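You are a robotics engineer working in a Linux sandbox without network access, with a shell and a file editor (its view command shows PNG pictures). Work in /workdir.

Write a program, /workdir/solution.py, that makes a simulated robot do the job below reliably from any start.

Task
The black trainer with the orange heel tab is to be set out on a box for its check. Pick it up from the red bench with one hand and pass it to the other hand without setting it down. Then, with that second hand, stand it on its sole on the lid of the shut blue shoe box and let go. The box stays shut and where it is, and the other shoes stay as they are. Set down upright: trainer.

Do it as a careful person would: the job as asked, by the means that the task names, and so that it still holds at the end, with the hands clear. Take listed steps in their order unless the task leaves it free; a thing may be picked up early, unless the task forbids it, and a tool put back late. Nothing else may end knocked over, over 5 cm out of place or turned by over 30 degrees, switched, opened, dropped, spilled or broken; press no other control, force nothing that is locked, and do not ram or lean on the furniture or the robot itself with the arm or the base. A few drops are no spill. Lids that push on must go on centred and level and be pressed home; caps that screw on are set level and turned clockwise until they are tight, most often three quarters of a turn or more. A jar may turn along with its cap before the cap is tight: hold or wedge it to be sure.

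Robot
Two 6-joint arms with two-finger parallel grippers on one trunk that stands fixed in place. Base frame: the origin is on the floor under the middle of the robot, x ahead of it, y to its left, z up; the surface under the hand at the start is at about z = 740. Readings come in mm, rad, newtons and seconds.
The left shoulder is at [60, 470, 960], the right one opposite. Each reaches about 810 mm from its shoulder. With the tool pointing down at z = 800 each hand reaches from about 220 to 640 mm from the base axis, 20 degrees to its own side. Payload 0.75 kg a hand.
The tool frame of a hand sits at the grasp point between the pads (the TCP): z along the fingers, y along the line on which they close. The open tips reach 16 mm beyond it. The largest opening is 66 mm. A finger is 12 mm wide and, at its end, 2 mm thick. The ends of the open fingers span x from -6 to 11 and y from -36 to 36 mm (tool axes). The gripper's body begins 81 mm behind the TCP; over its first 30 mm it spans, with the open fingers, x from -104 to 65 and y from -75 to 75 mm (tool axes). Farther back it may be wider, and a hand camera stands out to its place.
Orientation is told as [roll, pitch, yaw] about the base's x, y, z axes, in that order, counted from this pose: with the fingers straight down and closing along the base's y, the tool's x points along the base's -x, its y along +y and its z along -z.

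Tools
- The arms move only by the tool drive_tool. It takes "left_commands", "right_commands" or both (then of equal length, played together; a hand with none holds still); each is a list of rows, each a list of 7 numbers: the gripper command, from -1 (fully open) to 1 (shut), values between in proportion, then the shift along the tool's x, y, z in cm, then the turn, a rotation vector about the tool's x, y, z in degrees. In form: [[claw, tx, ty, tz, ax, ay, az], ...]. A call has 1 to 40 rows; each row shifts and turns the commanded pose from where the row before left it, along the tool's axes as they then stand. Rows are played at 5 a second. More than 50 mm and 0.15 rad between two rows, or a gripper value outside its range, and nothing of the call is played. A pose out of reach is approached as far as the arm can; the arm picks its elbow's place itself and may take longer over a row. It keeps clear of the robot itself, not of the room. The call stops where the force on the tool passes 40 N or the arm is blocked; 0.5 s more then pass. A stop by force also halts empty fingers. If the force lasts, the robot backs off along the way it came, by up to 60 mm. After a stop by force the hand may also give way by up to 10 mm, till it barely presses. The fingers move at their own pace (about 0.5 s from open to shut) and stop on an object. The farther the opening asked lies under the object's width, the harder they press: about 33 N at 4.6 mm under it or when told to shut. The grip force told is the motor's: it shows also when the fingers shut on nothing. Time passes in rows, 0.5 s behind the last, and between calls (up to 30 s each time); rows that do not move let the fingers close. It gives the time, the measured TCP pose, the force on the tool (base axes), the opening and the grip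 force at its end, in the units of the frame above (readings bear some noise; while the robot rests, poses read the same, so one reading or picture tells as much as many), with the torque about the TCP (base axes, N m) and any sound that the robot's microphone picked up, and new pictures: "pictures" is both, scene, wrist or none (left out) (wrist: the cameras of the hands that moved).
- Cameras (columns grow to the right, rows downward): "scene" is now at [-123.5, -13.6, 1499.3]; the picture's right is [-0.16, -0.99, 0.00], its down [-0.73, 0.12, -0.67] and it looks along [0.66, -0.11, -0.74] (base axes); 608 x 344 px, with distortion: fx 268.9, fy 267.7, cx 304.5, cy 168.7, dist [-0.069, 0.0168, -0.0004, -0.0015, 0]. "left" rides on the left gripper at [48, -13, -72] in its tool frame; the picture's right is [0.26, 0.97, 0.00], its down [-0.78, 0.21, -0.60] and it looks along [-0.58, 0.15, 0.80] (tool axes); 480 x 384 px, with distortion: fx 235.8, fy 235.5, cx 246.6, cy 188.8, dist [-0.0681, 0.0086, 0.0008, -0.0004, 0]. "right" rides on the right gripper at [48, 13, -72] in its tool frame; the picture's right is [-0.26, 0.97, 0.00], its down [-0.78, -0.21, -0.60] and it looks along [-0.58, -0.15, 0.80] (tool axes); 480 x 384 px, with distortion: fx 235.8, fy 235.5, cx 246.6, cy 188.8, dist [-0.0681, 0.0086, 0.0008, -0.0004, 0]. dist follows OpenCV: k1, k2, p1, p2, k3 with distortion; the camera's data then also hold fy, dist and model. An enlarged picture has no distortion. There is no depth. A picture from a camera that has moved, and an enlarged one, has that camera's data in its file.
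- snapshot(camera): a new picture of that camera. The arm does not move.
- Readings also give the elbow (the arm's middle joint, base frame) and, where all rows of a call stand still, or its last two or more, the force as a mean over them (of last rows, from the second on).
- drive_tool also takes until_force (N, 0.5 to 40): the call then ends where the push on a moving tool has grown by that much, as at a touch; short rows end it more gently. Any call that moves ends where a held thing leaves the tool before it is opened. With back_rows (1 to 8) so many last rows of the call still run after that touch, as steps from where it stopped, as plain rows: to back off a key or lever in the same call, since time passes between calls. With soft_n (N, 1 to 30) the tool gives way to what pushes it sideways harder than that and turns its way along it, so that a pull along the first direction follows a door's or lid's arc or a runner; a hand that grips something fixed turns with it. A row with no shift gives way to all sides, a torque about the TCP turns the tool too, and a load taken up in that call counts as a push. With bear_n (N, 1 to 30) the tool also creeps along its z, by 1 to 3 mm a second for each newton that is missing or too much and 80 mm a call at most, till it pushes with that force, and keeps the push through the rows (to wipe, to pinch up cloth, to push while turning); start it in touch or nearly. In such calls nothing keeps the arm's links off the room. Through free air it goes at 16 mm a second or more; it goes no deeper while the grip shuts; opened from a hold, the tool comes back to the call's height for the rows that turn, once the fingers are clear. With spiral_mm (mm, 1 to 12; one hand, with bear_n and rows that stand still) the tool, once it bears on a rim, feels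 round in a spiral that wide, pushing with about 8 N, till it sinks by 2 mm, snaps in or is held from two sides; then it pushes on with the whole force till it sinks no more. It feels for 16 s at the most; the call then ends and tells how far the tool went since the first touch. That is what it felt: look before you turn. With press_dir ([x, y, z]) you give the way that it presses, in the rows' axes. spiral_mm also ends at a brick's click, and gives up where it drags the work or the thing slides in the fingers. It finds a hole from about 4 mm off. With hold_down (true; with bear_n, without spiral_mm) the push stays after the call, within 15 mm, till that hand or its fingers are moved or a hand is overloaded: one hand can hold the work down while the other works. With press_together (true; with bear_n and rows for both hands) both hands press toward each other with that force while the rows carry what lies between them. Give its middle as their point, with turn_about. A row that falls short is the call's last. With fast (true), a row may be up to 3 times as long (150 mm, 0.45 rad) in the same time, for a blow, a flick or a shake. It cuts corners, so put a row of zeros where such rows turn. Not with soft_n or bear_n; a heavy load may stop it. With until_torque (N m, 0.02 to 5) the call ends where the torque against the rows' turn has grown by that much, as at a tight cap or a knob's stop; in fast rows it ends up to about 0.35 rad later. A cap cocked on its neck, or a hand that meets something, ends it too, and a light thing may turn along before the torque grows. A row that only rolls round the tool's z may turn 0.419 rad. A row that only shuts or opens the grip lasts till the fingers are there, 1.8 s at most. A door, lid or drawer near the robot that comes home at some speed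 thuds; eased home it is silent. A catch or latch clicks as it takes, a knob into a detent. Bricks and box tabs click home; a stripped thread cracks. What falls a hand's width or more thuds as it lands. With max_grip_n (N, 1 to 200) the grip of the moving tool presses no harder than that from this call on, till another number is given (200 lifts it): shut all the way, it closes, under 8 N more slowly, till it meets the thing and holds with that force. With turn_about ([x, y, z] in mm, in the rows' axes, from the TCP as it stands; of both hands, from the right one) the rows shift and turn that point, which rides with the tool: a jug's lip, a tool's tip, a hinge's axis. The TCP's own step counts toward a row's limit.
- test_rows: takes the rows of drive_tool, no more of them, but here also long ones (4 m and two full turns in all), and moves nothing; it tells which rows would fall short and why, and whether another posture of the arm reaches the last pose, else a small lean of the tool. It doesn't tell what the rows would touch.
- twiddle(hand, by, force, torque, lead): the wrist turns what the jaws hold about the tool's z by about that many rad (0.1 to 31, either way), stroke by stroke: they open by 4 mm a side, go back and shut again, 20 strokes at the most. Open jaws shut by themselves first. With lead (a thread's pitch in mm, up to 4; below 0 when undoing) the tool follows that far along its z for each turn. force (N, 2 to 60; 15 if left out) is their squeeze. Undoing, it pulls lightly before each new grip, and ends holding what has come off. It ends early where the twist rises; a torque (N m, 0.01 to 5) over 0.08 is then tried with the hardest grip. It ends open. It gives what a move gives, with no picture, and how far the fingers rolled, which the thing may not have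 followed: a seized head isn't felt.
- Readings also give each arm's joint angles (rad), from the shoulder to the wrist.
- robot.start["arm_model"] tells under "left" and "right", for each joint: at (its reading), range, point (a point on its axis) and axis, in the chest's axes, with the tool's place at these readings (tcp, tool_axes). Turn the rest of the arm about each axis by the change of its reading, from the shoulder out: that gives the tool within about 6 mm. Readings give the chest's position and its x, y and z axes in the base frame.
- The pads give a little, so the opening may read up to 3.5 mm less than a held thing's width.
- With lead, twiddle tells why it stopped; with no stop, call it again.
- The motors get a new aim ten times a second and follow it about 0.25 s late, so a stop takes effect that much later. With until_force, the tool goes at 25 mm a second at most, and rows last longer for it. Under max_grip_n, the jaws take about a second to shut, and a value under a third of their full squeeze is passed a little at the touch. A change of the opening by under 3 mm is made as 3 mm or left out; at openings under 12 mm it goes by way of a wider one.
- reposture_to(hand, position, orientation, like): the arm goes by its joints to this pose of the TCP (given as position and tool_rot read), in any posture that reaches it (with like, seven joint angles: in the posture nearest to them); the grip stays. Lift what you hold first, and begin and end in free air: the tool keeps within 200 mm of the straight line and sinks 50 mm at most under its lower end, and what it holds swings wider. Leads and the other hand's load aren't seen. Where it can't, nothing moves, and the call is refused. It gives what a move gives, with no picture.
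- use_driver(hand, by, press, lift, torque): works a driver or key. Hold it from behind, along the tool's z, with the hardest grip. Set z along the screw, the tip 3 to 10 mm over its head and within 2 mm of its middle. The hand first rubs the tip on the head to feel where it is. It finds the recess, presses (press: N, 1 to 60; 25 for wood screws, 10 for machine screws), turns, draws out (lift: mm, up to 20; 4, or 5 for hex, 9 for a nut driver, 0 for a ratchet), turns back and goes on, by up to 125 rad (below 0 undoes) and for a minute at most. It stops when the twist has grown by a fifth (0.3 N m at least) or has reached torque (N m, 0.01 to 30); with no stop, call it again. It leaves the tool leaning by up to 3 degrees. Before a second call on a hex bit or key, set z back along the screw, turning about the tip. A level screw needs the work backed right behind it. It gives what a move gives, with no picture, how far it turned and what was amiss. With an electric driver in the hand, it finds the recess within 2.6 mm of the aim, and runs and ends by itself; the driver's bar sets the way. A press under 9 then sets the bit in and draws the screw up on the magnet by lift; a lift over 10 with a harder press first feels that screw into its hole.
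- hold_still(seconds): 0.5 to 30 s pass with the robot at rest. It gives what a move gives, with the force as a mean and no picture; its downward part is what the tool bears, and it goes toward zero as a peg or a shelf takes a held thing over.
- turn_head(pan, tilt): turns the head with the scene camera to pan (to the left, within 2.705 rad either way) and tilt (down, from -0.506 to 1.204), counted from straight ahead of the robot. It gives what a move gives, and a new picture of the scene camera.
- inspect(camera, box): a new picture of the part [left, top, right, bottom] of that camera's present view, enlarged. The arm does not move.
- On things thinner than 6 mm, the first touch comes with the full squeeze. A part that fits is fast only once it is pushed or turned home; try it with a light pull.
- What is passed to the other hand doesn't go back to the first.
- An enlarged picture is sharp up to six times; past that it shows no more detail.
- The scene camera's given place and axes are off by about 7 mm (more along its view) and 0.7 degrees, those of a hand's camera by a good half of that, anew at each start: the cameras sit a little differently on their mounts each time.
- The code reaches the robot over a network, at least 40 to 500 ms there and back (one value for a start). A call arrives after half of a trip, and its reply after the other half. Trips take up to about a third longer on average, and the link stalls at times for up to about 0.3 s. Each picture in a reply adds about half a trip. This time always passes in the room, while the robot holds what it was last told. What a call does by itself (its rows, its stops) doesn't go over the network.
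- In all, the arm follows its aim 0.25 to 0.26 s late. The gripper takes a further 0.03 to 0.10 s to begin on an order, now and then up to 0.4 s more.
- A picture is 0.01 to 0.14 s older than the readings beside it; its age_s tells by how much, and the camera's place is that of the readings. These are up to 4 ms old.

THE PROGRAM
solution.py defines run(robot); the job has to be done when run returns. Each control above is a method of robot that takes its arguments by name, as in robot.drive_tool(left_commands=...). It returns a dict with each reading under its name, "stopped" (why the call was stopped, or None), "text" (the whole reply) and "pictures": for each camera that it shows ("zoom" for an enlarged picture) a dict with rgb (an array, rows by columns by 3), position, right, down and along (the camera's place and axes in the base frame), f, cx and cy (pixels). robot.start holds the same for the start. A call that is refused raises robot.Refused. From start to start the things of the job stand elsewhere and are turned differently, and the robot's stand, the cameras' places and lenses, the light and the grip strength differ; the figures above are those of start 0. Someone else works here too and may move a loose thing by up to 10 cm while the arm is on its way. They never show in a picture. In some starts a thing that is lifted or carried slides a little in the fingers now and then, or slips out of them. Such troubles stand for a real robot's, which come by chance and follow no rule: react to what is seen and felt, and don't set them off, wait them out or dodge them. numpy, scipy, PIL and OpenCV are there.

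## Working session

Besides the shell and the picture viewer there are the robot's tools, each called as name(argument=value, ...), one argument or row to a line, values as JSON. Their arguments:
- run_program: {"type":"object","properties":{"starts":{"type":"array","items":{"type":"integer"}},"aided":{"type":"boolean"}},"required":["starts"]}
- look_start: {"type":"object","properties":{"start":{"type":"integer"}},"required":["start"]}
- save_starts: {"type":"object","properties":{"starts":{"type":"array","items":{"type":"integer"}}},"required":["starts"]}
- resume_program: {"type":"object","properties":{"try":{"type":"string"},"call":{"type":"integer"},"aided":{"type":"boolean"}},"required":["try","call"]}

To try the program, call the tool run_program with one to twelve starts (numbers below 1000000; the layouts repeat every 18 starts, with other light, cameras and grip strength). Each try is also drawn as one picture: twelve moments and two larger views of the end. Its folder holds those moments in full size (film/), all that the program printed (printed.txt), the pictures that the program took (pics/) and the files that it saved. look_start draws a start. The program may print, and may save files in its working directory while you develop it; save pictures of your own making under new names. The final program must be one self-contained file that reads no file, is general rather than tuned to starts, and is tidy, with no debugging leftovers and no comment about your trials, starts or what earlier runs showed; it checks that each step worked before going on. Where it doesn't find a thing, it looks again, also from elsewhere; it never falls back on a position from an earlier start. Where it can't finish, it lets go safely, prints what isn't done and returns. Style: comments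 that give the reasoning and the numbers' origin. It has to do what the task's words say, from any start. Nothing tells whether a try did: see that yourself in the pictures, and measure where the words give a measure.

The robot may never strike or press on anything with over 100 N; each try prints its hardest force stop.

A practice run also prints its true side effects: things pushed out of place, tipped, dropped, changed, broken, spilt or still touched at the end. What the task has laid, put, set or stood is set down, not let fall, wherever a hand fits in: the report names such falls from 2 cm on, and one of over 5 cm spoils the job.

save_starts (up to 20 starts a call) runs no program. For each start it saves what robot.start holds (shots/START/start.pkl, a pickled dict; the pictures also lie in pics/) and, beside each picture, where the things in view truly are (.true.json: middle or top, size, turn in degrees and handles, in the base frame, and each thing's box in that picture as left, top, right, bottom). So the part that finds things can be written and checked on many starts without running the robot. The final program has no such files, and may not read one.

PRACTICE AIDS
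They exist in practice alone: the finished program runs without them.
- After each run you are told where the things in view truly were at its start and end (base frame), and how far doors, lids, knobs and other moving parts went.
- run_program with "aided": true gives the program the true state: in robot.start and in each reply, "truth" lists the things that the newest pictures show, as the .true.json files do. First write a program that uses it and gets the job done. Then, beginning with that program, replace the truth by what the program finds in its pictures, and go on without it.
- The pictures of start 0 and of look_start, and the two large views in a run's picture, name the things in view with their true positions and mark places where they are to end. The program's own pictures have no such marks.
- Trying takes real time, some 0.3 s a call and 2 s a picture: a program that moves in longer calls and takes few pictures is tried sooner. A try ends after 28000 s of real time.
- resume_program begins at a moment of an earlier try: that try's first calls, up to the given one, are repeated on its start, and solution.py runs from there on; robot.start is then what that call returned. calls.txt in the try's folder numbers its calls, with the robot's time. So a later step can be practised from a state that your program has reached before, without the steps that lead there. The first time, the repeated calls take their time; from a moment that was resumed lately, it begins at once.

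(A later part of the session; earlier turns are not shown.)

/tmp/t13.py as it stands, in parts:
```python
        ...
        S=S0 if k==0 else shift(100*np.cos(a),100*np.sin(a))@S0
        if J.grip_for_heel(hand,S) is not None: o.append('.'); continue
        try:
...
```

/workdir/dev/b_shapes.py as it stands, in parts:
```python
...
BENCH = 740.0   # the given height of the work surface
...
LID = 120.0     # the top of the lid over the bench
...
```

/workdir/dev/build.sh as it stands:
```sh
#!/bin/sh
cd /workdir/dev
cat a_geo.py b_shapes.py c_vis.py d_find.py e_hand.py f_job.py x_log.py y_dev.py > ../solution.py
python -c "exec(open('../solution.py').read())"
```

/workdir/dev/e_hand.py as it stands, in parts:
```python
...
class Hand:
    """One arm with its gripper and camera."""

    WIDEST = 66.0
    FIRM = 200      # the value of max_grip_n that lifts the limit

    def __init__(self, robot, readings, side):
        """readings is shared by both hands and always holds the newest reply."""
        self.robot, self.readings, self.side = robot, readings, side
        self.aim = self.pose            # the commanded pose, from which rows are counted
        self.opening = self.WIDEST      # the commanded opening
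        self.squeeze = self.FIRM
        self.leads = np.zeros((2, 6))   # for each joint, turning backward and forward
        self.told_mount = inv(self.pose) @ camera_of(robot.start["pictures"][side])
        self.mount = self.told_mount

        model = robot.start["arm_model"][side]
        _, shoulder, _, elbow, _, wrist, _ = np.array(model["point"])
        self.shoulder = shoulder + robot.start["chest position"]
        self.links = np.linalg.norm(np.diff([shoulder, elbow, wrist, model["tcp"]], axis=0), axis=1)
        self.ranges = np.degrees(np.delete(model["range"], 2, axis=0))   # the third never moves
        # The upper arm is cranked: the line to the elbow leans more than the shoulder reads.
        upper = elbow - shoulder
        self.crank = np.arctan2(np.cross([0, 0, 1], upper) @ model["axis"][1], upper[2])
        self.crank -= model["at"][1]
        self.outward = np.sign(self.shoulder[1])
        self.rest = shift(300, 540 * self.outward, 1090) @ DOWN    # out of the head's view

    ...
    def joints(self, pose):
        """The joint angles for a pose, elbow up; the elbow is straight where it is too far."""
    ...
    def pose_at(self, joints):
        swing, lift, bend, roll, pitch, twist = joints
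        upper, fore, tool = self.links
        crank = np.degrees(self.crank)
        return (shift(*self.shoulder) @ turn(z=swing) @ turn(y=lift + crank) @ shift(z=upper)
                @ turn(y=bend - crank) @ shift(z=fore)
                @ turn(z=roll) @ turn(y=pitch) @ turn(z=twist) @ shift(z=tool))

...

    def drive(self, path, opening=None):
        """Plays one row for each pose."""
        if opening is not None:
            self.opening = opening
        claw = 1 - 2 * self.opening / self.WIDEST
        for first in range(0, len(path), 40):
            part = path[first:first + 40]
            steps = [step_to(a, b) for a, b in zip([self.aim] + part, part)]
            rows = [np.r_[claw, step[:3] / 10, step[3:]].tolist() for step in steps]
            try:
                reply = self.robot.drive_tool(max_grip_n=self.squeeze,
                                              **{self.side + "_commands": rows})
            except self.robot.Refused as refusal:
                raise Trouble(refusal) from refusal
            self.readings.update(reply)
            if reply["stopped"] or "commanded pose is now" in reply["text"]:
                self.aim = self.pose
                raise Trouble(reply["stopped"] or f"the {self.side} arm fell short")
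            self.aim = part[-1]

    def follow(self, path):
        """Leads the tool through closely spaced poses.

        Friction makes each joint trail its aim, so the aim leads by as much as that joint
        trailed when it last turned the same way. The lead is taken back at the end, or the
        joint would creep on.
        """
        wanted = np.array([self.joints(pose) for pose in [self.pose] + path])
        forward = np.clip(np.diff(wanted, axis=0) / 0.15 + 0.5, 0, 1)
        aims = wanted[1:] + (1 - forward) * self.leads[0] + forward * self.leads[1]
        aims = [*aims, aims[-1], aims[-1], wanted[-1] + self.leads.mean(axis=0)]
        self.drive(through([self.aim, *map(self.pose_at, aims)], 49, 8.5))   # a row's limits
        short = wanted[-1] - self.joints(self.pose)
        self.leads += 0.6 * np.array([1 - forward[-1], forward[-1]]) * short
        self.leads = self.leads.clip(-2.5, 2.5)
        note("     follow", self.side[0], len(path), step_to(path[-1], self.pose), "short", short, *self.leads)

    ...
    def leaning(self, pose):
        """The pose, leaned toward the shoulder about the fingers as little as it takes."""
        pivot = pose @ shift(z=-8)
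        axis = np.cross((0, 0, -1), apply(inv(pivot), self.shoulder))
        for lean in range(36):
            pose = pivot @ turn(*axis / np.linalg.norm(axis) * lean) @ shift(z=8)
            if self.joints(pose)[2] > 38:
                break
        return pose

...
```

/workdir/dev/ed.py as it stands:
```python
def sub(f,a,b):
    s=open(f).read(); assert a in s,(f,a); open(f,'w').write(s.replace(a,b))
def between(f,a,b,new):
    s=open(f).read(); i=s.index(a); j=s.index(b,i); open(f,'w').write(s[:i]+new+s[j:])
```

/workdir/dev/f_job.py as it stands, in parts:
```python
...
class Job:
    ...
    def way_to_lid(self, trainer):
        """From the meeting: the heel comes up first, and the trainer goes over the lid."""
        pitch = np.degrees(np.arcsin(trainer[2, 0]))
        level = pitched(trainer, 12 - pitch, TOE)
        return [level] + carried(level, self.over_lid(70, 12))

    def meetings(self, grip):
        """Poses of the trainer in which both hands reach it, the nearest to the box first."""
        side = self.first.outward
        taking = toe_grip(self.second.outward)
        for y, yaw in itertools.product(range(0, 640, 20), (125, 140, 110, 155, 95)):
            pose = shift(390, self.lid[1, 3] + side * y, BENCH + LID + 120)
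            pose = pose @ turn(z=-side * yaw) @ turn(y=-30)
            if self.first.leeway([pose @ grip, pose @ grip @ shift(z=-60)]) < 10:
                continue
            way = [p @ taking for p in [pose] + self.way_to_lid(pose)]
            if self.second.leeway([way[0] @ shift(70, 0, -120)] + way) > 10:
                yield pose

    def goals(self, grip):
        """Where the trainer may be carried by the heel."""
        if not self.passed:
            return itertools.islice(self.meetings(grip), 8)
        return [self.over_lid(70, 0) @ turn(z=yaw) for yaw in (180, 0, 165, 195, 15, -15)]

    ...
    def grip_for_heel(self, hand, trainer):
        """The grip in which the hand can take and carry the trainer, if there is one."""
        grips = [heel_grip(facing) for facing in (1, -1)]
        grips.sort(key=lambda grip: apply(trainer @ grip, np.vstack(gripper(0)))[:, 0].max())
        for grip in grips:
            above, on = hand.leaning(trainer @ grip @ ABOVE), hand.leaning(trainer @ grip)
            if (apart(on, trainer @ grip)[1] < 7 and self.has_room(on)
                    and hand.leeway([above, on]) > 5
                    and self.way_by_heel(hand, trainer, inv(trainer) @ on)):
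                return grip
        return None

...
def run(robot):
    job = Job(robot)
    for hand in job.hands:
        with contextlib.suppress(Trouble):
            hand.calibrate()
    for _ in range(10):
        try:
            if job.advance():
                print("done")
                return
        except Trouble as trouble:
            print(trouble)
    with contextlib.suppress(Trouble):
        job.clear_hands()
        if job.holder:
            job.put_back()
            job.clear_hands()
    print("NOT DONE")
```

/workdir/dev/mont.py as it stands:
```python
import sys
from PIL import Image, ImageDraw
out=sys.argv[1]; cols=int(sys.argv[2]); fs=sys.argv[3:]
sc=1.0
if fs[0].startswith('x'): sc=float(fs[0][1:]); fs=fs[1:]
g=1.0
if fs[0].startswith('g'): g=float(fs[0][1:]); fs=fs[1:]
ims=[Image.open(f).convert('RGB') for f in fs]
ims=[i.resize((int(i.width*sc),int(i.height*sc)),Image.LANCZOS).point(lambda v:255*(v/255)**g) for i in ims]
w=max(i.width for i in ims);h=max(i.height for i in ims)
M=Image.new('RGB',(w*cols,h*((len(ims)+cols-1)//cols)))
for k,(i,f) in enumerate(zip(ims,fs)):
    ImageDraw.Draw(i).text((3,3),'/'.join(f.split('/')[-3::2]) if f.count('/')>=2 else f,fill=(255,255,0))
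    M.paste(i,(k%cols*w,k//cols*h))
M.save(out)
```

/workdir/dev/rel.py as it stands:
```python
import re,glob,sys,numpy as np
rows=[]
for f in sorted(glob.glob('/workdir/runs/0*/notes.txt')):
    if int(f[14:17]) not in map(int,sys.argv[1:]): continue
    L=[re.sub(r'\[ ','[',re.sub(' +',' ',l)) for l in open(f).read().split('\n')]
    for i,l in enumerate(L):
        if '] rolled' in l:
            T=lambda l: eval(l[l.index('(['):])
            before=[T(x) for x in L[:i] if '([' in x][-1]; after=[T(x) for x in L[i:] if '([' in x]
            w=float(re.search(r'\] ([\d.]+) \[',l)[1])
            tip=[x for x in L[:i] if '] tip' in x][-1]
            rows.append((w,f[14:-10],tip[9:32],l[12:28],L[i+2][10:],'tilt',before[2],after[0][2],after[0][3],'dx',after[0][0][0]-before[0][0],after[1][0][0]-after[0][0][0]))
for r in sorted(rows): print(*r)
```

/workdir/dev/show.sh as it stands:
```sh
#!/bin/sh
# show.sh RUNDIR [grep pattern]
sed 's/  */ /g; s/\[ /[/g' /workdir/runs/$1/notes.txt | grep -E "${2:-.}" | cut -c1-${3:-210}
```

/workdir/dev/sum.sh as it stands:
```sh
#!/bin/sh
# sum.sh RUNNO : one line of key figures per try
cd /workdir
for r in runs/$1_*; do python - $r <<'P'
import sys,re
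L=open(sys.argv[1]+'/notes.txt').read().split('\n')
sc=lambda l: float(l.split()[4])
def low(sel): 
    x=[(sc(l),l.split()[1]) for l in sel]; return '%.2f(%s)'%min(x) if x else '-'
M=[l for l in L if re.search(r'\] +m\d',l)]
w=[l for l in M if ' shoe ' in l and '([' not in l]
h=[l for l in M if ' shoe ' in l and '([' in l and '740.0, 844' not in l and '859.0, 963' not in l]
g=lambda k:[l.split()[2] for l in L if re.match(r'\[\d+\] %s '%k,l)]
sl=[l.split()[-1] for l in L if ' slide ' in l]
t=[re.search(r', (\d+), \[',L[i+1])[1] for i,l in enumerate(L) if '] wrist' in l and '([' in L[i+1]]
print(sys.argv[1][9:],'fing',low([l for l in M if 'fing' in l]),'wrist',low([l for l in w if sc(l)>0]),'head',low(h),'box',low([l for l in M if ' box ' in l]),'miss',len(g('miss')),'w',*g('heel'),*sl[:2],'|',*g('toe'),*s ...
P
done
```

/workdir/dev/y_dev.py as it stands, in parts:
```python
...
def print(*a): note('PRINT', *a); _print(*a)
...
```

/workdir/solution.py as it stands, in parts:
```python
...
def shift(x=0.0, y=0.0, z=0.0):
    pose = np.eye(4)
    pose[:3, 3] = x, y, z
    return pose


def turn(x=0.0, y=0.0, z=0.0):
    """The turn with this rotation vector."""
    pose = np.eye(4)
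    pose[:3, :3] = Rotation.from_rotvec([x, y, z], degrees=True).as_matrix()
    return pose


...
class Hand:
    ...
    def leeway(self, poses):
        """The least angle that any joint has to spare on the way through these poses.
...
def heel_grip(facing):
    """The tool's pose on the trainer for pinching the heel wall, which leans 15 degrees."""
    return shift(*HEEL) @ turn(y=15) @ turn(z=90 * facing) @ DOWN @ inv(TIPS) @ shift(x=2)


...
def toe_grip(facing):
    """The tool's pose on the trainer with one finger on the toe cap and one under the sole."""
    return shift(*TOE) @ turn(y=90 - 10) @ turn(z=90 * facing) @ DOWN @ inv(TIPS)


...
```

View /tmp/m.png

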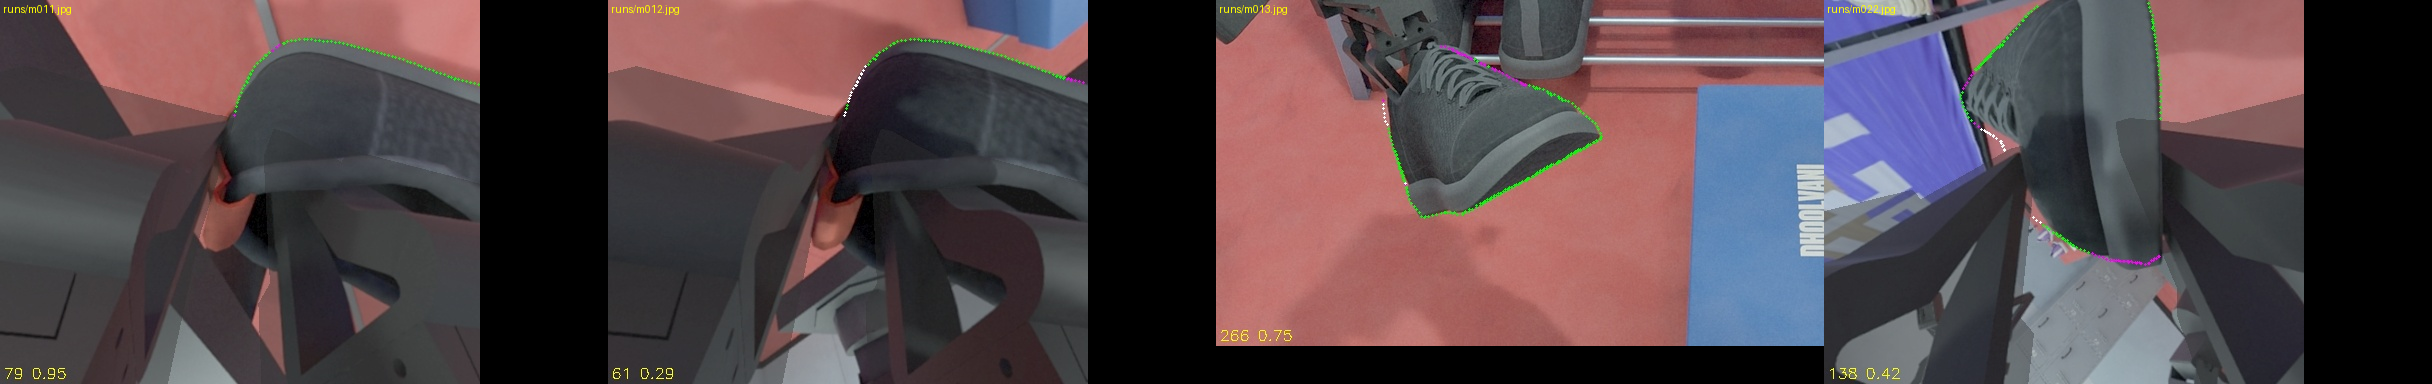

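```bash
cd /workdir && sed -n 30,44p runs/021_start50/calls.txt; echo; sed -n 44,60p runs/023_start54/calls.txt; ls runs/023_start54/film; ls runs/023_start54/ | grep -v jpg;  python dev/mont.py /tmp/m.png 3 runs/023_start54/m0{25,27,31,33}.jpg runs/021_start50/film/07_77s.png runs/021_start50/film/06_65s.png
```

```text
30 58.9 s drive_tool
31 59.1 s snapshot
32 61.4 s drive_tool
33 61.6 s snapshot
34 64.9 s drive_tool
35 65.1 s snapshot
36 67.6 s drive_tool
37 69.2 s drive_tool
38 72.0 s drive_tool
39 75.2 s drive_tool
40 75.4 s snapshot
41 76.9 s drive_tool
42 77.1 s snapshot
43 81.7 s drive_tool
44 81.9 s snapshot

44 91.8 s drive_tool
45 91.9 s snapshot
46 96.1 s drive_tool
47 96.2 s snapshot
48 99.9 s drive_tool
49 100.0 s snapshot
50 104.6 s drive_tool
51 104.8 s snapshot
52 108.7 s drive_tool
53 111.5 s drive_tool
54 118.1 s drive_tool
55 118.2 s snapshot
56 121.4 s drive_tool
57 121.6 s snapshot
58 121.8 s inspect
59 127.5 s drive_tool
60 127.7 s snapshot
00_0s.png
01_9s.png
02_31s.png
03_40s.png
04_57s.png
05_77s.png
06_100s.png
07_118s.png
08_136s.png
09_157s.png
10_186s.png
11_193s.png
calls.txt
film
film.png
notes.txt
pics
printed.txt
solution.py
```

View /tmp/m.png

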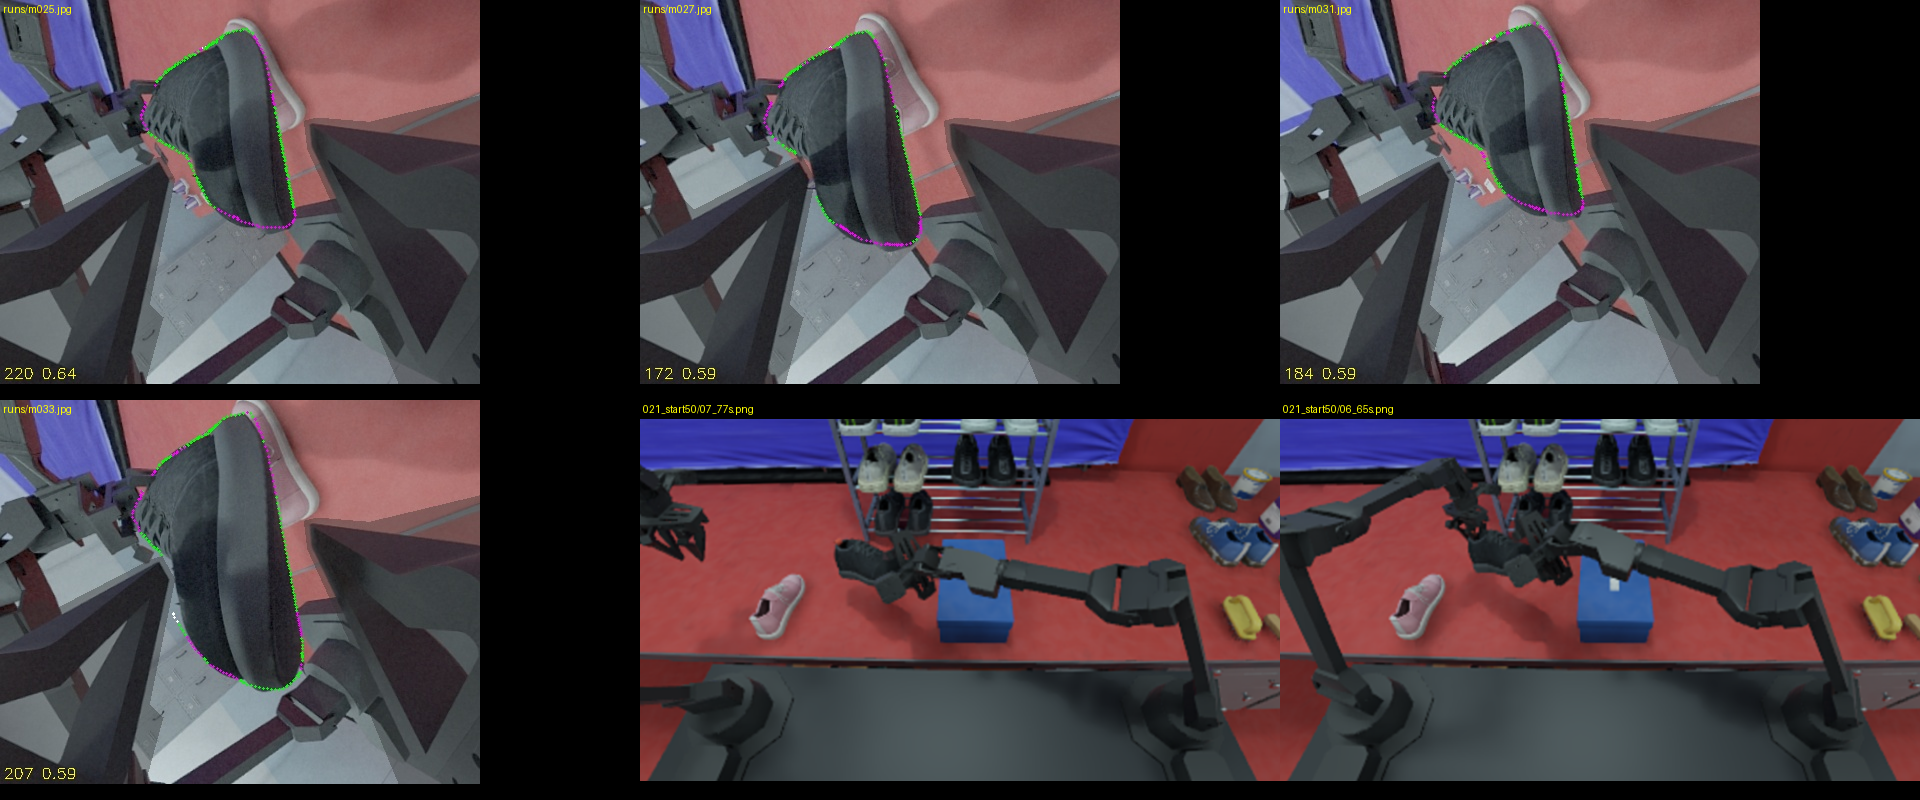

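```bash
cd /workdir/dev && cat > e10.py <<'E'

def run(robot):
    r = dict(robot.start)
    r['pictures'] = {s: robot.snapshot(camera=s)['pictures'][s] for s in ('left', 'right')}
    r.setdefault('arm_model', ARM)
    robot.start.update(r)
    job = Job(robot); h = job.second
    def show(tag): print(tag, h.joints(h.pose), job.readings['right_force'], job.readings['right_moment'])
    show('start')
    for j in (0, 1, 2, 4):
        for d in (-4, 4):
            q = h.joints(h.aim); e = np.eye(6)[j] * d
            try: h.drive([h.pose_at(q + e * k / 6) for k in range(1, 7)])
            except Trouble as t: print(t)
            show(f'{j} {d}')
E
python - <<'P'
import pickle
m=pickle.load(open('/workdir/shots/14/start.pkl','rb'))['arm_model']
import numpy as np
m={s:{k:np.array(v).tolist() for k,v in m[s].items()} for s in ('left','right')}
open('/workdir/dev/arm.py','w').write('ARM='+repr(m)+'\n')
P
cat a_geo.py b_shapes.py c_vis.py d_find.py e_hand.py f_job.py arm.py e10.py x_log.py y_dev.py > ../solution.py
```

```text
(no output)
```

resume_program(
  try="021_start50",
  call=40,
  aided=true,
)

```text
start 50: the program ran to its end; ended at 91 s after 10 calls; force stops 0; side effects: shoe orange l was dropped, not set down; orange-tabbed trainer was let fall 20 cm into its place; picture: runs/024_start50/film.png
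truly, at the start (base frame, mm): orange-tabbed trainer middle [421.0, 278.0, 792.0], turned 165.0 degrees; box lid middle [460.0, -42.0, 842.0], turned 0.0 degrees; shoe box middle [460.0, -42.0, 798.0], turned 0.0 degrees; gym shoe middle [420.0, 556.0, 790.0], turned 0.0 degrees; green-striped trainer middle [831.0, 282.0, 1187.0], turned 0.0 degrees; trail shoe middle [838.0, 281.0, 1017.0], turned 1.0 degrees
truly, at the end (base frame, mm): orange-tabbed trainer middle [334.0, 153.0, 792.0], turned -124.0 degrees; box lid middle [458.0, -52.0, 842.0], turned 3.0 degrees; gym shoe middle [420.0, 556.0, 790.0], turned 0.0 degrees; shoe box middle [458.0, -52.0, 798.0], turned 3.0 degrees
start [ 68.2  42.1  44.6 -13.4  43.4 -73.3] [-1.2, -2.7, 0.3] [-0.22, 0.17, -0.01]
0 -4 [ 64.3  42.3  44.4 -13.2  43.1 -73.9] [0.1, 0.8, 0.5] [-0.23, 0.07, -0.05]
0 4 [ 68.1  42.1  44.6 -13.6  43.1 -73.5] [0.2, -1.8, 0.0] [-0.17, 0.01, -0.04]
1 -4 [ 68.2  40.   44.6 -13.9  43.3 -73.2] [7.4, 18.7, 0.1] [-0.35, 0.05, -0.03]
1 4 [ 68.3  41.   44.8 -13.7  43.  -73.4] [-0.9, -4.5, 2.6] [-0.34, 0.22, -0.08]
2 -4 [ 68.2  41.5  40.6 -13.2  43.5 -73.8] [-11.4, -30.5, -10.6] [0.14, -0.01, 0.0]
2 4 [ 68.2  41.4  43.9 -13.3  43.2 -73.6] [2.6, 7.6, 6.7] [-0.09, -0.07, -0.03]
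4 -4 [ 68.2  41.5  44.1 -13.2  39.9 -73.7] [-3.0, -5.2, 2.0] [-0.38, 0.14, -0.09]
4 4 [ 68.3  41.5  44.7 -13.2  42.9 -73.6] [-4.3, -9.3, -1.9] [0.27, -0.2, 0.05]
```

resume_program(
  try="023_start54",
  call=48,
  aided=true,
)

```text
start 54: the program ran to its end; ended at 115 s after 10 calls; force stops 0; side effects: shoe orange l is still touched; picture: runs/025_start54/film.png
truly, at the start (base frame, mm): orange-tabbed trainer middle [424.0, 211.0, 792.0], turned 105.0 degrees; box lid middle [512.0, -150.0, 842.0], turned 0.0 degrees; gym shoe middle [472.0, 448.0, 790.0], turned 0.0 degrees; shoe box middle [512.0, -150.0, 798.0], turned 0.0 degrees
truly, at the end (base frame, mm): orange-tabbed trainer middle [394.0, 255.0, 1023.0], turned -124.0 degrees; box lid middle [512.0, -150.0, 842.0], turned 0.0 degrees; gym shoe middle [472.0, 448.0, 790.0], turned 0.0 degrees; trail shoe middle [838.0, 281.0, 1017.0], turned 1.0 degrees; mesh trainer middle [838.0, 271.0, 841.0], turned 1.0 degrees; trail shoe middle [840.0, 168.0, 1017.0], turned -1.0 degrees; green-striped trainer middle [831.0, 282.0, 1187.0], turned 0.0 degrees; mesh trainer middle [842.0, 158.0, 842.0], turned 1.0 degrees; green-striped trainer middle [831.0, 169.0, 1186.0], turned -1.0 degrees
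start [ 69.   38.5  42.8 -14.7  52.9 -72.9] [0.0, 3.5, 0.0] [0.21, -0.15, 0.0]
0 -4 [ 64.9  38.7  42.3 -14.3  53.4 -73.4] [-3.3, -4.8, -3.8] [0.14, -0.16, 0.0]
0 4 [ 68.6  38.5  42.8 -14.6  53.4 -73.1] [-4.2, -13.1, -6.3] [-0.15, 0.15, -0.02]
1 -4 [ 68.7  36.1  43.2 -14.8  53.2 -72.7] [1.6, 2.1, -8.6] [0.34, -0.19, 0.1]
1 4 [ 68.7  37.1  43.3 -14.8  52.7 -73. ] [-2.0, -5.6, 2.9] [-0.12, 0.09, 0.0]
2 -4 [ 68.7  37.7  39.5 -14.6  53.2 -73.1] [-10.2, -27.0, -11.0] [0.07, -0.02, 0.01]
2 4 [ 68.7  37.4  43.  -14.6  52.6 -73. ] [3.0, 6.4, 6.6] [0.18, -0.25, 0.05]
4 -4 [ 68.7  37.4  43.3 -14.8  49.3 -73. ] [-1.0, -4.0, 3.0] [-0.49, 0.31, -0.08]
4 4 [ 68.7  37.5  43.3 -14.8  52.9 -72.8] [-11.0, -28.5, -10.8] [0.29, -0.19, 0.06]
```

```bash
cd /workdir/dev && ./build.sh && cat > /tmp/t14.py <<'E'
exec(open('../solution.py').read())
class Rb: pass
rb=Rb(); rb.start=pickle.load(open(f'../shots/0/start.pkl','rb')); J=Job(rb)
L,R=J.hands
print(L.ranges, np.degrees(L.crank), L.shoulder, L.links)
for f in (1,-1):
  print('facing',f)
  for yaw in (110,125,140):
    for y in (0,60,120,180,240):
        pose=shift(390,y,980)@turn(z=-yaw)@turn(y=-30)
        a,b=pose@heel_grip(f),pose@toe_grip(-1)
        print(yaw,y,L.joints(a),round(L.leeway([a,a@shift(z=-60)])),R.joints(b),round(R.leeway([b@shift(70,0,-120),b])))
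E
python /tmp/t14.py
```

```text
[[-175.  175.]
 [-104.   70.]
 [   2.  178.]
 [-175.  175.]
 [-105.  126.]
 [-175.  175.]] 11.218408419862286 [ 60.2 470.  960.1] [305.9 300.  199.7]
facing 1
110 0 [-36.2  28.7  66.2 -14.6  81.2 -14.4] 32 [  46.3    1.2  102.8   34.1   33.3 -135.2] 25
110 60 [-30.2  21.7  77.5 -15.1  78.6  -7.5] 37 [  52.3    9.5   92.    25.7   32.6 -123.7] 25
110 120 [-23.3  16.4  85.5 -15.3  77.7  -0.1] 38 [  56.9   18.9   78.4   17.7   34.7 -113.2] 27
110 180 [-15.7  12.6  91.  -15.3  78.    7.7] 37 [  60.7   30.2   60.3   11.1   40.4 -104.5] 32
110 240 [ -7.5  10.4  94.1 -14.9  79.2  15.8] 36 [ 63.7  48.7  27.2   5.9  54.4 -97.5] 2
125 0 [-35.5  42.3  42.5 -15.1  94.9  -1.9] -13 [ 55.9  -0.7 105.1  -1.6  25.7 -88. ] 18
125 60 [-30.1  32.8  59.3 -14.9  89.3   5.3] 20 [ 60.8   8.6  93.2  -9.2  28.7 -78.2] 21
125 120 [-23.9  26.4  69.9 -14.7  86.7  12.3] 28 [ 64.5  18.9  78.5 -13.1  33.8 -72.9] 26
125 180 [-17.1  22.   77.  -14.3  85.9  19.5] 29 [ 67.4  31.   59.  -14.4  41.6 -71.1] 33
125 240 [ -9.8  19.2  81.3 -13.6  86.1  26.9] 28 [ 69.8  54.8  15.2 -12.8  61.5 -74.2] -10
140 0 [-36.2  59.1  11.9 -15.7 111.9   8.2] -13 [ 65.2   2.  101.7 -35.4  34.3 -42.8] 26
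140 60 [-31.3  49.4  29.2 -14.8 105.8  15.2] -13 [ 68.7  12.2  88.2 -35.8  39.  -41.4] 31
140 120 [-25.7  38.2  49.9 -13.8  98.   23.1] 0 [ 71.3  23.5  71.3 -34.2  45.1 -43. ] 37
140 180 [-19.7  31.9  60.8 -13.   94.9  30.1] 17 [ 73.4  38.   47.  -31.2  54.5 -47.7] 22
140 240 [-13.1  28.   67.4 -12.   93.7  37.1] 19 [ 75.1  57.4  11.9 -28.1  69.  -54.8] -13
facing -1
110 0 [-36.3  28.1  67.2 -14.6  80.7 165.6] 9 [  46.3    1.2  102.8   34.1   33.3 -135.2] 25
110 60 [-30.2  21.1  78.4 -15.1  78.2 172.6] 2 [  52.3    9.5   92.    25.7   32.6 -123.7] 25
110 120 [-23.3  15.8  86.4 -15.4  77.4 180. ] -5 [  56.9   18.9   78.4   17.7   34.7 -113.2] 27
110 180 [ -15.7   12.1   91.8  -15.3   77.8 -172.2] 2 [  60.7   30.2   60.3   11.1   40.4 -104.5] 32
110 240 [  -7.4    9.9   94.8  -14.9   79.  -164. ] 10 [ 63.7  48.7  27.2   5.9  54.4 -97.5] 2
125 0 [-35.5  41.3  44.4 -15.   94.1 178.4] -5 [ 55.9  -0.7 105.1  -1.6  25.7 -88. ] 18
125 60 [ -30.    32.    60.6  -14.9   88.8 -174.5] -1 [ 60.8   8.6  93.2  -9.2  28.7 -78.2] 21
125 120 [ -23.8   25.8   71.   -14.7   86.4 -167.5] 6 [ 64.5  18.9  78.5 -13.1  33.8 -72.9] 26
125 180 [ -17.    21.4   77.9  -14.3   85.6 -160.3] 14 [ 67.4  31.   59.  -14.4  41.6 -71.1] 33
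125 240 [  -9.6   18.7   82.1  -13.6   85.9 -152.9] 21 [ 69.8  54.8  15.2 -12.8  61.5 -74.2] -10
140 0 [ -36.2   59.    11.9  -15.7  112.  -171.7] -13 [ 65.2   2.  101.7 -35.4  34.3 -42.8] 26
140 60 [ -31.2   47.9   32.2  -14.7  104.4 -164.3] -13 [ 68.7  12.2  88.2 -35.8  39.  -41.4] 31
140 120 [ -25.6   37.4   51.3  -13.8   97.4 -156.7] 4 [ 71.3  23.5  71.3 -34.2  45.1 -43. ] 37
140 180 [ -19.5   31.3   61.8  -12.9   94.5 -149.6] 18 [ 73.4  38.   47.  -31.2  54.5 -47.7] 22
140 240 [ -12.8   27.4   68.3  -11.9   93.4 -142.6] 20 [ 75.1  57.4  11.9 -28.1  69.  -54.8] -13
```

```bash
cd /workdir/dev && python - <<'P'
from ed import *
f='f_job.py'
between(f,"    def meetings(","    def goals",'''    def meetings(self, grip):
        """Poses of the trainer in which both hands reach it, the easiest for the arms first."""
        side = self.first.outward
        taking = toe_grip(self.second.outward)
        poses = [shift(x, side * y, BENCH + LID + 120) @ turn(z=-side * yaw) @ turn(y=-30)
                 for x in (330, 360, 390) for y in range(-60, 300, 30) for yaw in range(95, 160, 10)]
        poses.sort(key=lambda pose: -min(self.first.ease(pose @ grip),
                                         self.second.ease(pose @ taking)))
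        for pose in poses:
            way = [p @ taking for p in [pose] + self.way_to_lid(pose)]
            if (self.first.leeway([pose @ grip, pose @ grip @ shift(z=-60)]) > 10
                    and self.second.leeway([way[0] @ shift(70, 0, -120)] + way) > 10):
                yield pose

''')
sub('e_hand.py',"    def drive(self",'''    def ease(self, pose):
        return min(self.leeway([pose]), self.joints(pose)[2] - self.BENT)

    def drive(self''')
sub('e_hand.py',"[2] > 38","[2] > self.BENT")
sub('e_hand.py',"    FIRM = 200 ","    BENT = 50\n    FIRM = 200 ")
sub('e_hand.py','"short", short, *self.leads)','"short", short, *self.leads, "q", wanted[-1], "fw", forward[-1], "F", self.readings[self.side + "_force"])')
sub(f,"range(10):","range(16):")
P
./build.sh; sed -i "s/o.append('.'); continue/g=J.grip_for_heel(hand,S); w=J.way_by_heel(hand,S,inv(S)@hand.leaning(S@g)); o.append(f'{w[-1][0,3]:.0f},{w[-1][1,3]:.0f},{-heading(w[-1]):.0f}n{len(w)}' if k==0 else '.'); continue/" /tmp/t13.py; python /tmp/t13.py 9
```

```text
0 105 330,120,135n11 . . . . . 270:(-36,35)l32 315:(-40,30)l25 . 0.3
1 149 0:(-49,9)l28 45:(-124,-66)l24 90:(-24,-44)l31 . . . 270:(-46,18)l30 315:(-106,31)l19 360:(-138,22)l16 0.3
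2 -64 360,150,135n22 . . . . . . . . 0.8
3 143 330,120,135n8 . . . . 225:(27,42)l30 270:(-5,110)l18 315:(-70,84)l15 360:(-58,55)l22 0.3
4 -102 330,120,135n5 . . . . . . . 360:(-47,17)l33 0.5
5 -44 360,150,135n20 . . . . . . . . 0.5
6 -39 360,150,135n20 . . . . . . . . 0.4
7 110 330,120,135n10 . . . . 225:(41,69)l24 270:(-8,110)l25 315:(-54,59)l29 . 0.3
8 -155 360,150,135n5 . . . . . . . . 0.3
9 -46 360,150,135n21 . . . . . . . . 0.5
10 169 330,120,135n6 . . . . . 270:(-31,40)l25 315:(-57,56)l20 360:(-40,30)l25 0.2
11 -86 330,180,125n24 . . . . . 270:(-25,43)l15 315:(-47,65)l14 360:(-33,37)l15 1.3
12 24 330,120,135n13 . . . . . . . . 0.4
13 97 0:(-38,33)l26 45:(-43,26)l22 . . . 225:(-7,49)l26 270:(-73,82)l14 315:(-104,93)l13 360:(-90,63)l15 0.4
14 165 330,120,135n7 . . . . . . . 360:(-46,19)l28 0.4
15 -166 360,150,135n5 . . . . . . . . 0.4
16 -45 330,150,135n21 . . . . . . . . 1.0
17 -140 360,150,135n5 . . . . . . . . 0.3
```

```bash
cd /workdir/dev && sed -i 's/apart(on, trainer @ grip)\[1\] < 7/apart(on, trainer @ grip)[1] < 8.5/' f_job.py && ./build.sh
```

```text
(no output)
```

run_program(
  starts=[39,54,50,65,66,67,68,69,70,71,73,75],
  aided=true,
)

```text
start 39: the program ran to its end; ended at 124 s after 74 calls; force stops 0; side effects: none; picture: runs/026_start39/film.png
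truly, at the start (base frame, mm): orange-tabbed trainer middle [371.0, 83.0, 792.0], turned 143.0 degrees; box lid middle [511.0, -200.0, 842.0], turned 0.0 degrees; shoe box middle [511.0, -200.0, 798.0], turned 0.0 degrees; gym shoe middle [471.0, 398.0, 790.0], turned 0.0 degrees; panelled trainer middle [832.0, -206.0, 1184.0], turned 4.0 degrees
truly, at the end (base frame, mm): orange-tabbed trainer middle [508.0, -205.0, 911.0], turned -177.0 degrees; box lid middle [511.0, -200.0, 842.0], turned 0.0 degrees; gym shoe middle [471.0, 398.0, 790.0], turned 0.0 degrees
done

start 54: the program ran to its end; ended at 125 s after 72 calls; force stops 0; side effects: none; picture: runs/026_start54/film.png
truly, at the start (base frame, mm): orange-tabbed trainer middle [424.0, 211.0, 792.0], turned 105.0 degrees; box lid middle [512.0, -150.0, 842.0], turned 0.0 degrees; gym shoe middle [472.0, 448.0, 790.0], turned 0.0 degrees; shoe box middle [512.0, -150.0, 798.0], turned 0.0 degrees
truly, at the end (base frame, mm): orange-tabbed trainer middle [504.0, -149.0, 911.0], turned 178.0 degrees; box lid middle [512.0, -150.0, 842.0], turned 0.0 degrees; gym shoe middle [472.0, 448.0, 790.0], turned 0.0 degrees
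done

start 50: the program ran to its end; ended at 142 s after 80 calls; force stops 0; side effects: none; picture: runs/026_start50/film.png
truly, at the start (base frame, mm): orange-tabbed trainer middle [421.0, 278.0, 792.0], turned 165.0 degrees; box lid middle [460.0, -42.0, 842.0], turned 0.0 degrees; shoe box middle [460.0, -42.0, 798.0], turned 0.0 degrees; gym shoe middle [420.0, 556.0, 790.0], turned 0.0 degrees; green-striped trainer middle [831.0, 282.0, 1187.0], turned 0.0 degrees; trail shoe middle [838.0, 281.0, 1017.0], turned 1.0 degrees
truly, at the end (base frame, mm): orange-tabbed trainer middle [461.0, -40.0, 911.0], turned 180.0 degrees; box lid middle [460.0, -42.0, 842.0], turned 0.0 degrees; gym shoe middle [420.0, 556.0, 790.0], turned 0.0 degrees
the trainer is not where the left hand expects it
done

start 65: the program ran to its end; ended at 141 s after 65 calls; force stops 0; side effects: none; picture: runs/026_start65/film.png
truly, at the start (base frame, mm): orange-tabbed trainer middle [390.0, -12.0, 792.0], turned -86.0 degrees; box lid middle [510.0, -333.0, 842.0], turned 0.0 degrees; shoe box middle [510.0, -333.0, 798.0], turned 0.0 degrees; gym shoe middle [470.0, 265.0, 790.0], turned 0.0 degrees
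truly, at the end (base frame, mm): orange-tabbed trainer middle [510.0, -339.0, 911.0], turned -179.0 degrees; box lid middle [510.0, -333.0, 842.0], turned 0.0 degrees; shoe box middle [510.0, -333.0, 798.0], turned 0.0 degrees
done

start 66: the program ran to its end; ended at 381 s after 174 calls; force stops 0; side effects: none; picture: runs/026_start66/film.png
truly, at the start (base frame, mm): orange-tabbed trainer middle [357.0, 158.0, 792.0], turned 24.0 degrees; box lid middle [460.0, -229.0, 842.0], turned 0.0 degrees; shoe box middle [460.0, -229.0, 798.0], turned 0.0 degrees
truly, at the end (base frame, mm): orange-tabbed trainer middle [357.0, 158.0, 792.0], turned 24.0 degrees; box lid middle [460.0, -229.0, 842.0], turned 0.0 degrees; gym shoe middle [420.0, 369.0, 790.0], turned 0.0 degrees
the trainer is not where the left hand expects it
the trainer is not where the left hand expects it
the trainer is not where the left hand expects it
the trainer is not where the left hand expects it
the trainer is not where the left hand expects it
the trainer is not where the left hand expects it
the trainer is not where the left hand expects it
the trainer is not where the left hand expects it
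the trainer is not where the left hand expects it
the trainer is not where the left hand expects it
the trainer is not where the left hand expects it
the trainer is not where the left hand expects it
the trainer is not where the left hand expects it
the trainer is not where the left hand expects it
the trainer is not where the left hand expects it
the trainer is not where the left hand expects it
NOT DONE

start 67: the program ran to its end; ended at 99 s after 61 calls; force stops 0; side effects: none; picture: runs/026_start67/film.png
truly, at the start (base frame, mm): orange-tabbed trainer middle [468.0, 113.0, 792.0], turned 97.0 degrees; box lid middle [420.0, -200.0, 842.0], turned 0.0 degrees; shoe box middle [420.0, -200.0, 798.0], turned 0.0 degrees; gym shoe middle [380.0, 398.0, 790.0], turned 0.0 degrees
truly, at the end (base frame, mm): orange-tabbed trainer middle [422.0, -197.0, 911.0], turned 179.0 degrees; box lid middle [420.0, -200.0, 842.0], turned 0.0 degrees; gym shoe middle [380.0, 398.0, 790.0], turned 0.0 degrees
done

start 68: the program ran to its end; ended at 154 s after 83 calls; force stops 0; side effects: none; picture: runs/026_start68/film.png
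truly, at the start (base frame, mm): orange-tabbed trainer middle [421.0, 278.0, 792.0], turned 165.0 degrees; box lid middle [460.0, -42.0, 842.0], turned 0.0 degrees; shoe box middle [460.0, -42.0, 798.0], turned 0.0 degrees
truly, at the end (base frame, mm): orange-tabbed trainer middle [454.0, -41.0, 911.0], turned -180.0 degrees; box lid middle [460.0, -42.0, 842.0], turned 0.0 degrees; gym shoe middle [420.0, 556.0, 790.0], turned 0.0 degrees
done

start 69: the program ran to its end; ended at 112 s after 63 calls; force stops 0; side effects: none; picture: runs/026_start69/film.png
truly, at the start (base frame, mm): orange-tabbed trainer middle [371.0, 234.0, 792.0], turned -166.0 degrees; box lid middle [460.0, -92.0, 842.0], turned 0.0 degrees; shoe box middle [460.0, -92.0, 798.0], turned 0.0 degrees
truly, at the end (base frame, mm): orange-tabbed trainer middle [461.0, -97.0, 911.0], turned 180.0 degrees; box lid middle [460.0, -92.0, 842.0], turned 0.0 degrees; gym shoe middle [420.0, 506.0, 790.0], turned 0.0 degrees
done

start 70: the program ran to its end; ended at 131 s after 65 calls; force stops 0; side effects: none; picture: runs/026_start70/film.png
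truly, at the start (base frame, mm): orange-tabbed trainer middle [527.0, 217.0, 792.0], turned -45.0 degrees; box lid middle [440.0, -150.0, 842.0], turned 0.0 degrees; shoe box middle [440.0, -150.0, 798.0], turned 0.0 degrees; gym shoe middle [400.0, 448.0, 790.0], turned 0.0 degrees
truly, at the end (base frame, mm): orange-tabbed trainer middle [431.0, -149.0, 911.0], turned -179.0 degrees; box lid middle [440.0, -150.0, 842.0], turned 0.0 degrees; gym shoe middle [400.0, 448.0, 790.0], turned 0.0 degrees
done

start 71: the program ran to its end; ended at 114 s after 64 calls; force stops 0; side effects: none; picture: runs/026_start71/film.png
truly, at the start (base frame, mm): orange-tabbed trainer middle [381.0, 280.0, 792.0], turned -140.0 degrees; box lid middle [460.0, -75.0, 842.0], turned 0.0 degrees; shoe box middle [460.0, -75.0, 798.0], turned 0.0 degrees
truly, at the end (base frame, mm): orange-tabbed trainer middle [460.0, -73.0, 911.0], turned -179.0 degrees; box lid middle [460.0, -75.0, 842.0], turned 0.0 degrees; gym shoe middle [420.0, 523.0, 790.0], turned 0.0 degrees
done

start 73: the program ran to its end; ended at 136 s after 78 calls; force stops 0; side effects: none; picture: runs/026_start73/film.png
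truly, at the start (base frame, mm): orange-tabbed trainer middle [542.0, 379.0, 792.0], turned 149.0 degrees; box lid middle [460.0, -24.0, 842.0], turned 0.0 degrees; shoe box middle [460.0, -24.0, 798.0], turned 0.0 degrees; gym shoe middle [420.0, 574.0, 790.0], turned 0.0 degrees; green-striped trainer middle [830.0, 332.0, 1187.0], turned 0.0 degrees; trail shoe middle [838.0, 331.0, 1017.0], turned 1.0 degrees; green-striped trainer middle [831.0, 219.0, 1186.0], turned -1.0 degrees
truly, at the end (base frame, mm): orange-tabbed trainer middle [454.0, -24.0, 911.0], turned -178.0 degrees; box lid middle [460.0, -24.0, 842.0], turned 0.0 degrees; gym shoe middle [420.0, 574.0, 790.0], turned 0.0 degrees; scrubbing brush middle [387.0, -829.0, 782.0], turned -10.0 degrees
done

start 75: the program ran to its end; ended at 113 s after 66 calls; force stops 0; side effects: none; picture: runs/026_start75/film.png
truly, at the start (base frame, mm): orange-tabbed trainer middle [371.0, 83.0, 792.0], turned 143.0 degrees; box lid middle [511.0, -200.0, 842.0], turned 0.0 degrees; shoe box middle [511.0, -200.0, 798.0], turned 0.0 degrees
truly, at the end (base frame, mm): orange-tabbed trainer middle [509.0, -200.0, 911.0], turned -179.0 degrees; box lid middle [511.0, -200.0, 842.0], turned 0.0 degrees; gym shoe middle [471.0, 398.0, 790.0], turned 0.0 degrees
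done
```

```bash
cd /workdir && dev/sum.sh 026; python dev/rel.py 26; for r in runs/026_*; do echo == $r; dev/show.sh ${r#runs/} "goal|meeting|draw" 260 | sed 's/^\[[0-9]*\]//' | tr '\n' ' '; echo; done
```

```text
start39 fing 0.91(m001) wrist 0.51(m028) head 0.63(m036) box 0.87(m045) miss 12 w 22.4 22.2 22.0 | 42.0 39.8 tilt 0 prints 0
start50 fing 0.96(m001) wrist 0.52(m028) head 0.77(m043) box 0.79(m037) miss 10 w 19.7 19.6 19.4 | 42.4 39.7 tilt 1 prints 1
start54 fing 0.95(m001) wrist 0.51(m020) head 0.50(m042) box 0.91(m045) miss 11 w 21.1 20.8 20.5 | 41.9 39.7 tilt 4 prints 0
start65 fing 0.96(m001) wrist 0.44(m020) head 0.75(m013) box 0.81(m038) miss 7 w 21.1 20.2 18.9 | 41.6 38.6 tilt 0 prints 0
start66 fing 0.96(m002) wrist 0.27(m042) head - box 0.96(m005) miss 13 w | tilt prints 16
start67 fing 0.99(m001) wrist 0.52(m018) head 0.88(m027) box 0.88(m037) miss 7 w 15.0 15.0 14.7 | 41.9 39.8 tilt 0 prints 0
start68 fing 0.98(m002) wrist 0.52(m023) head 0.76(m039) box 0.74(m034) miss 12 w 20.6 20.4 20.4 | 41.8 40.1 tilt 1 prints 0
start69 fing 0.94(m001) wrist 0.52(m019) head 0.75(m031) box 0.80(m026) miss 8 w 17.4 17.4 17.4 | 42.5 39.2 tilt 0 prints 0
start70 fing 0.96(m001) wrist 0.53(m032) head 0.71(m035) box 0.92(m038) miss 7 w 21.0 20.8 20.4 | 42.2 39.6 tilt 3 prints 0
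start71 fing 0.84(m001) wrist 0.58(m025) head 0.81(m013) box 0.89(m036) miss 7 w 22.0 22.0 22.0 | 42.0 40.0 tilt 1 prints 0
start73 fing 0.81(m001) wrist 0.49(m025) head 0.76(m040) box 0.80(m034) miss 10 w 20.5 20.2 20.0 | 41.4 39.6 tilt 2 prints 0
start75 fing 0.91(m001) wrist 0.38(m023) head 0.39(m026) box 0.89(m039) miss 8 w 21.1 20.8 20.5 | 41.6 39.0 tilt 0 prints 0
60.7 026_start69 [88.1 -5.3 51.7] 2.0044 [-2.2 0.1 -0.7 0  [103.8 -9.1 27.8] ypr [85.2 -6.8 -132.7] tilt 12 0 [859.0, 964.0] dx -18.0 0.0
60.8 026_start50  [82.6 4.3 50.1] 5.9232  [-0.8 -1.3 -1.1 t [103.8 3.8 27.9] ypr [89.5 3.1 -133.7] tilt 12 1 [859.0, 968.0] dx -16.0 -1.0
60.8 026_start65  [87. -10.2 50.4] 2.629  [-2.1 -2.2 -3.2 t [104.6 -8. 28.4] ypr [93.1 -4.6 -134.6] tilt 13 0 [859.0, 963.0] dx -19.0 0.0
61.2 026_start67 [82.5 -0.3 50.6] 6.7470 [-5.2 -3.9 -4.6   [99.9 1.7 31.2] ypr [105.8 -4.1 -136.6] tilt 10 0 [859.0, 963.0] dx -17.0 0.0
61.2 026_start73  [84.8 -4.7 51.7] 3.540  [-3.7 -2.4 -7.9 t [99.3 -4.2 28.6] ypr [90.6 -2.5 -130.8] tilt 12 2 [858.0, 971.0] dx -22.0 -1.0
61.4 026_start54  [85.7 2.9 51.3] 4.9826  [-4.1 -1.8 -3.2 t [99.5 -2.6 27.2] ypr [96.2 5.4 -130.1] tilt 14 4 [857.0, 981.0] dx -22.0 -4.0
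61.4 026_start75 [81.8 -6.2 49.5] 5.8981 [-4.5 -5.2 -5.6   [98.8 -6.8 25.7] ypr [90.5 -5.3 -130.4] tilt 11 0 [859.0, 963.0] dx -13.0 0.0
61.5 026_start68  [87.9 -1.5 51.3] 7.217  [-0.1 -2. -0.2  t [103.9 -2.2 28.3] ypr [90.3 -0.9 -133.7] tilt 11 1 [859.0, 968.0] dx -20.0 -1.0
61.6 026_start70  [86.1 -5.6 50.7] 6.520  [-4.7 -3.8 -5.2 t [101.1 -4.4 28.4] ypr [90.7 -3.1 -132.6] tilt 11 3 [858.0, 974.0] dx -16.0 -3.0
62.0 026_start71 [89.5 -2.4 52.8] 0.9285 [-2.4 -2.5 -0.9   [99.8 -3. 28.6] ypr [91.2 0.6 -132. ] tilt 11 1 [859.0, 966.0] dx -20.0 -1.0
62.7 026_start39  [86.5 3.8 51.4] 4.3784  [-4. -7. -3.4 1 t [100.1 2.2 27.6] ypr [89.1 3.2 -133.9] tilt 8 0 [859.0, 963.0] dx -11.0 0.0
== runs/026_start39
 goal [330. 150. 980.] ypr [-125. -30. 0.]  meeting [-8.6 -4. -15. -5.4 -3.3 -1.6]  meeting [2.4 -1.1 3.1 -0.1 0.1 -0.2] 
== runs/026_start50
 goal [330. 150. 980.] ypr [-125. -30. 0.]  meeting [-8.3 -3.5 -11.8 -5.6 2.7 2.2]  meeting [2.5 -1.3 3.1 0.7 -0. -0.5] 
== runs/026_start54
 goal [330. 150. 980.] ypr [-125. -30. 0.]  meeting [2. 6.1 -5.4 -3.2 1.5 -4.9]  meeting [0.9 -1. -0.9 -0. -0. -0.1] 
== runs/026_start65
 goal [330. 180. 980.] ypr [-125. -30. 0.]  meeting [6.5 8.5 8.9 6.9 -8.1 -4.5]  meeting [-0.5 -1.2 -0.7 -0.5 -1.2 0.5] 
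== runs/026_start66

== runs/026_start67
 goal [330. 150. 980.] ypr [-125. -30. 0.]  meeting [8.7 2.3 -4.6 -2.5 -4.7 -2.2] 
== runs/026_start68
 goal [330. 150. 980.] ypr [-125. -30. 0.]  meeting [-0.7 -17.8 -16.5 -5.8 1. 0.2] 
== runs/026_start69
 goal [330. 150. 980.] ypr [-135. -30. -0.]  meeting [2. -5. 1. 1.9 -3. -1.7] 
== runs/026_start70
 goal [360. 150. 980.] ypr [-135. -30. -0.]  meeting [13.5 -1.6 3. 5.1 -4.5 -2. ]  meeting [-4.7 1. -2.4 -0.2 -0.2 0.4] 
== runs/026_start71
 goal [330. 150. 980.] ypr [-135. -30. -0.]  meeting [4. 6.1 3.2 0.9 -6.3 -3.3]  meeting [-6. 0.7 -3.6 -0.5 -0. 0.1] 
== runs/026_start73
 draw [-49. 10.]  goal [330. 150. 980.] ypr [-125. -30. 0.]  meeting [-3.9 24.8 1.9 -1.6 -2.9 3.7] 
== runs/026_start75
 goal [330. 150. 980.] ypr [-125. -30. 0.]  meeting [-12.2 -5.4 -0.3 -5.9 -2.8 0.2]  meeting [5.5 -2.8 4.9 -0.3 -0.1 -0.6] 
```

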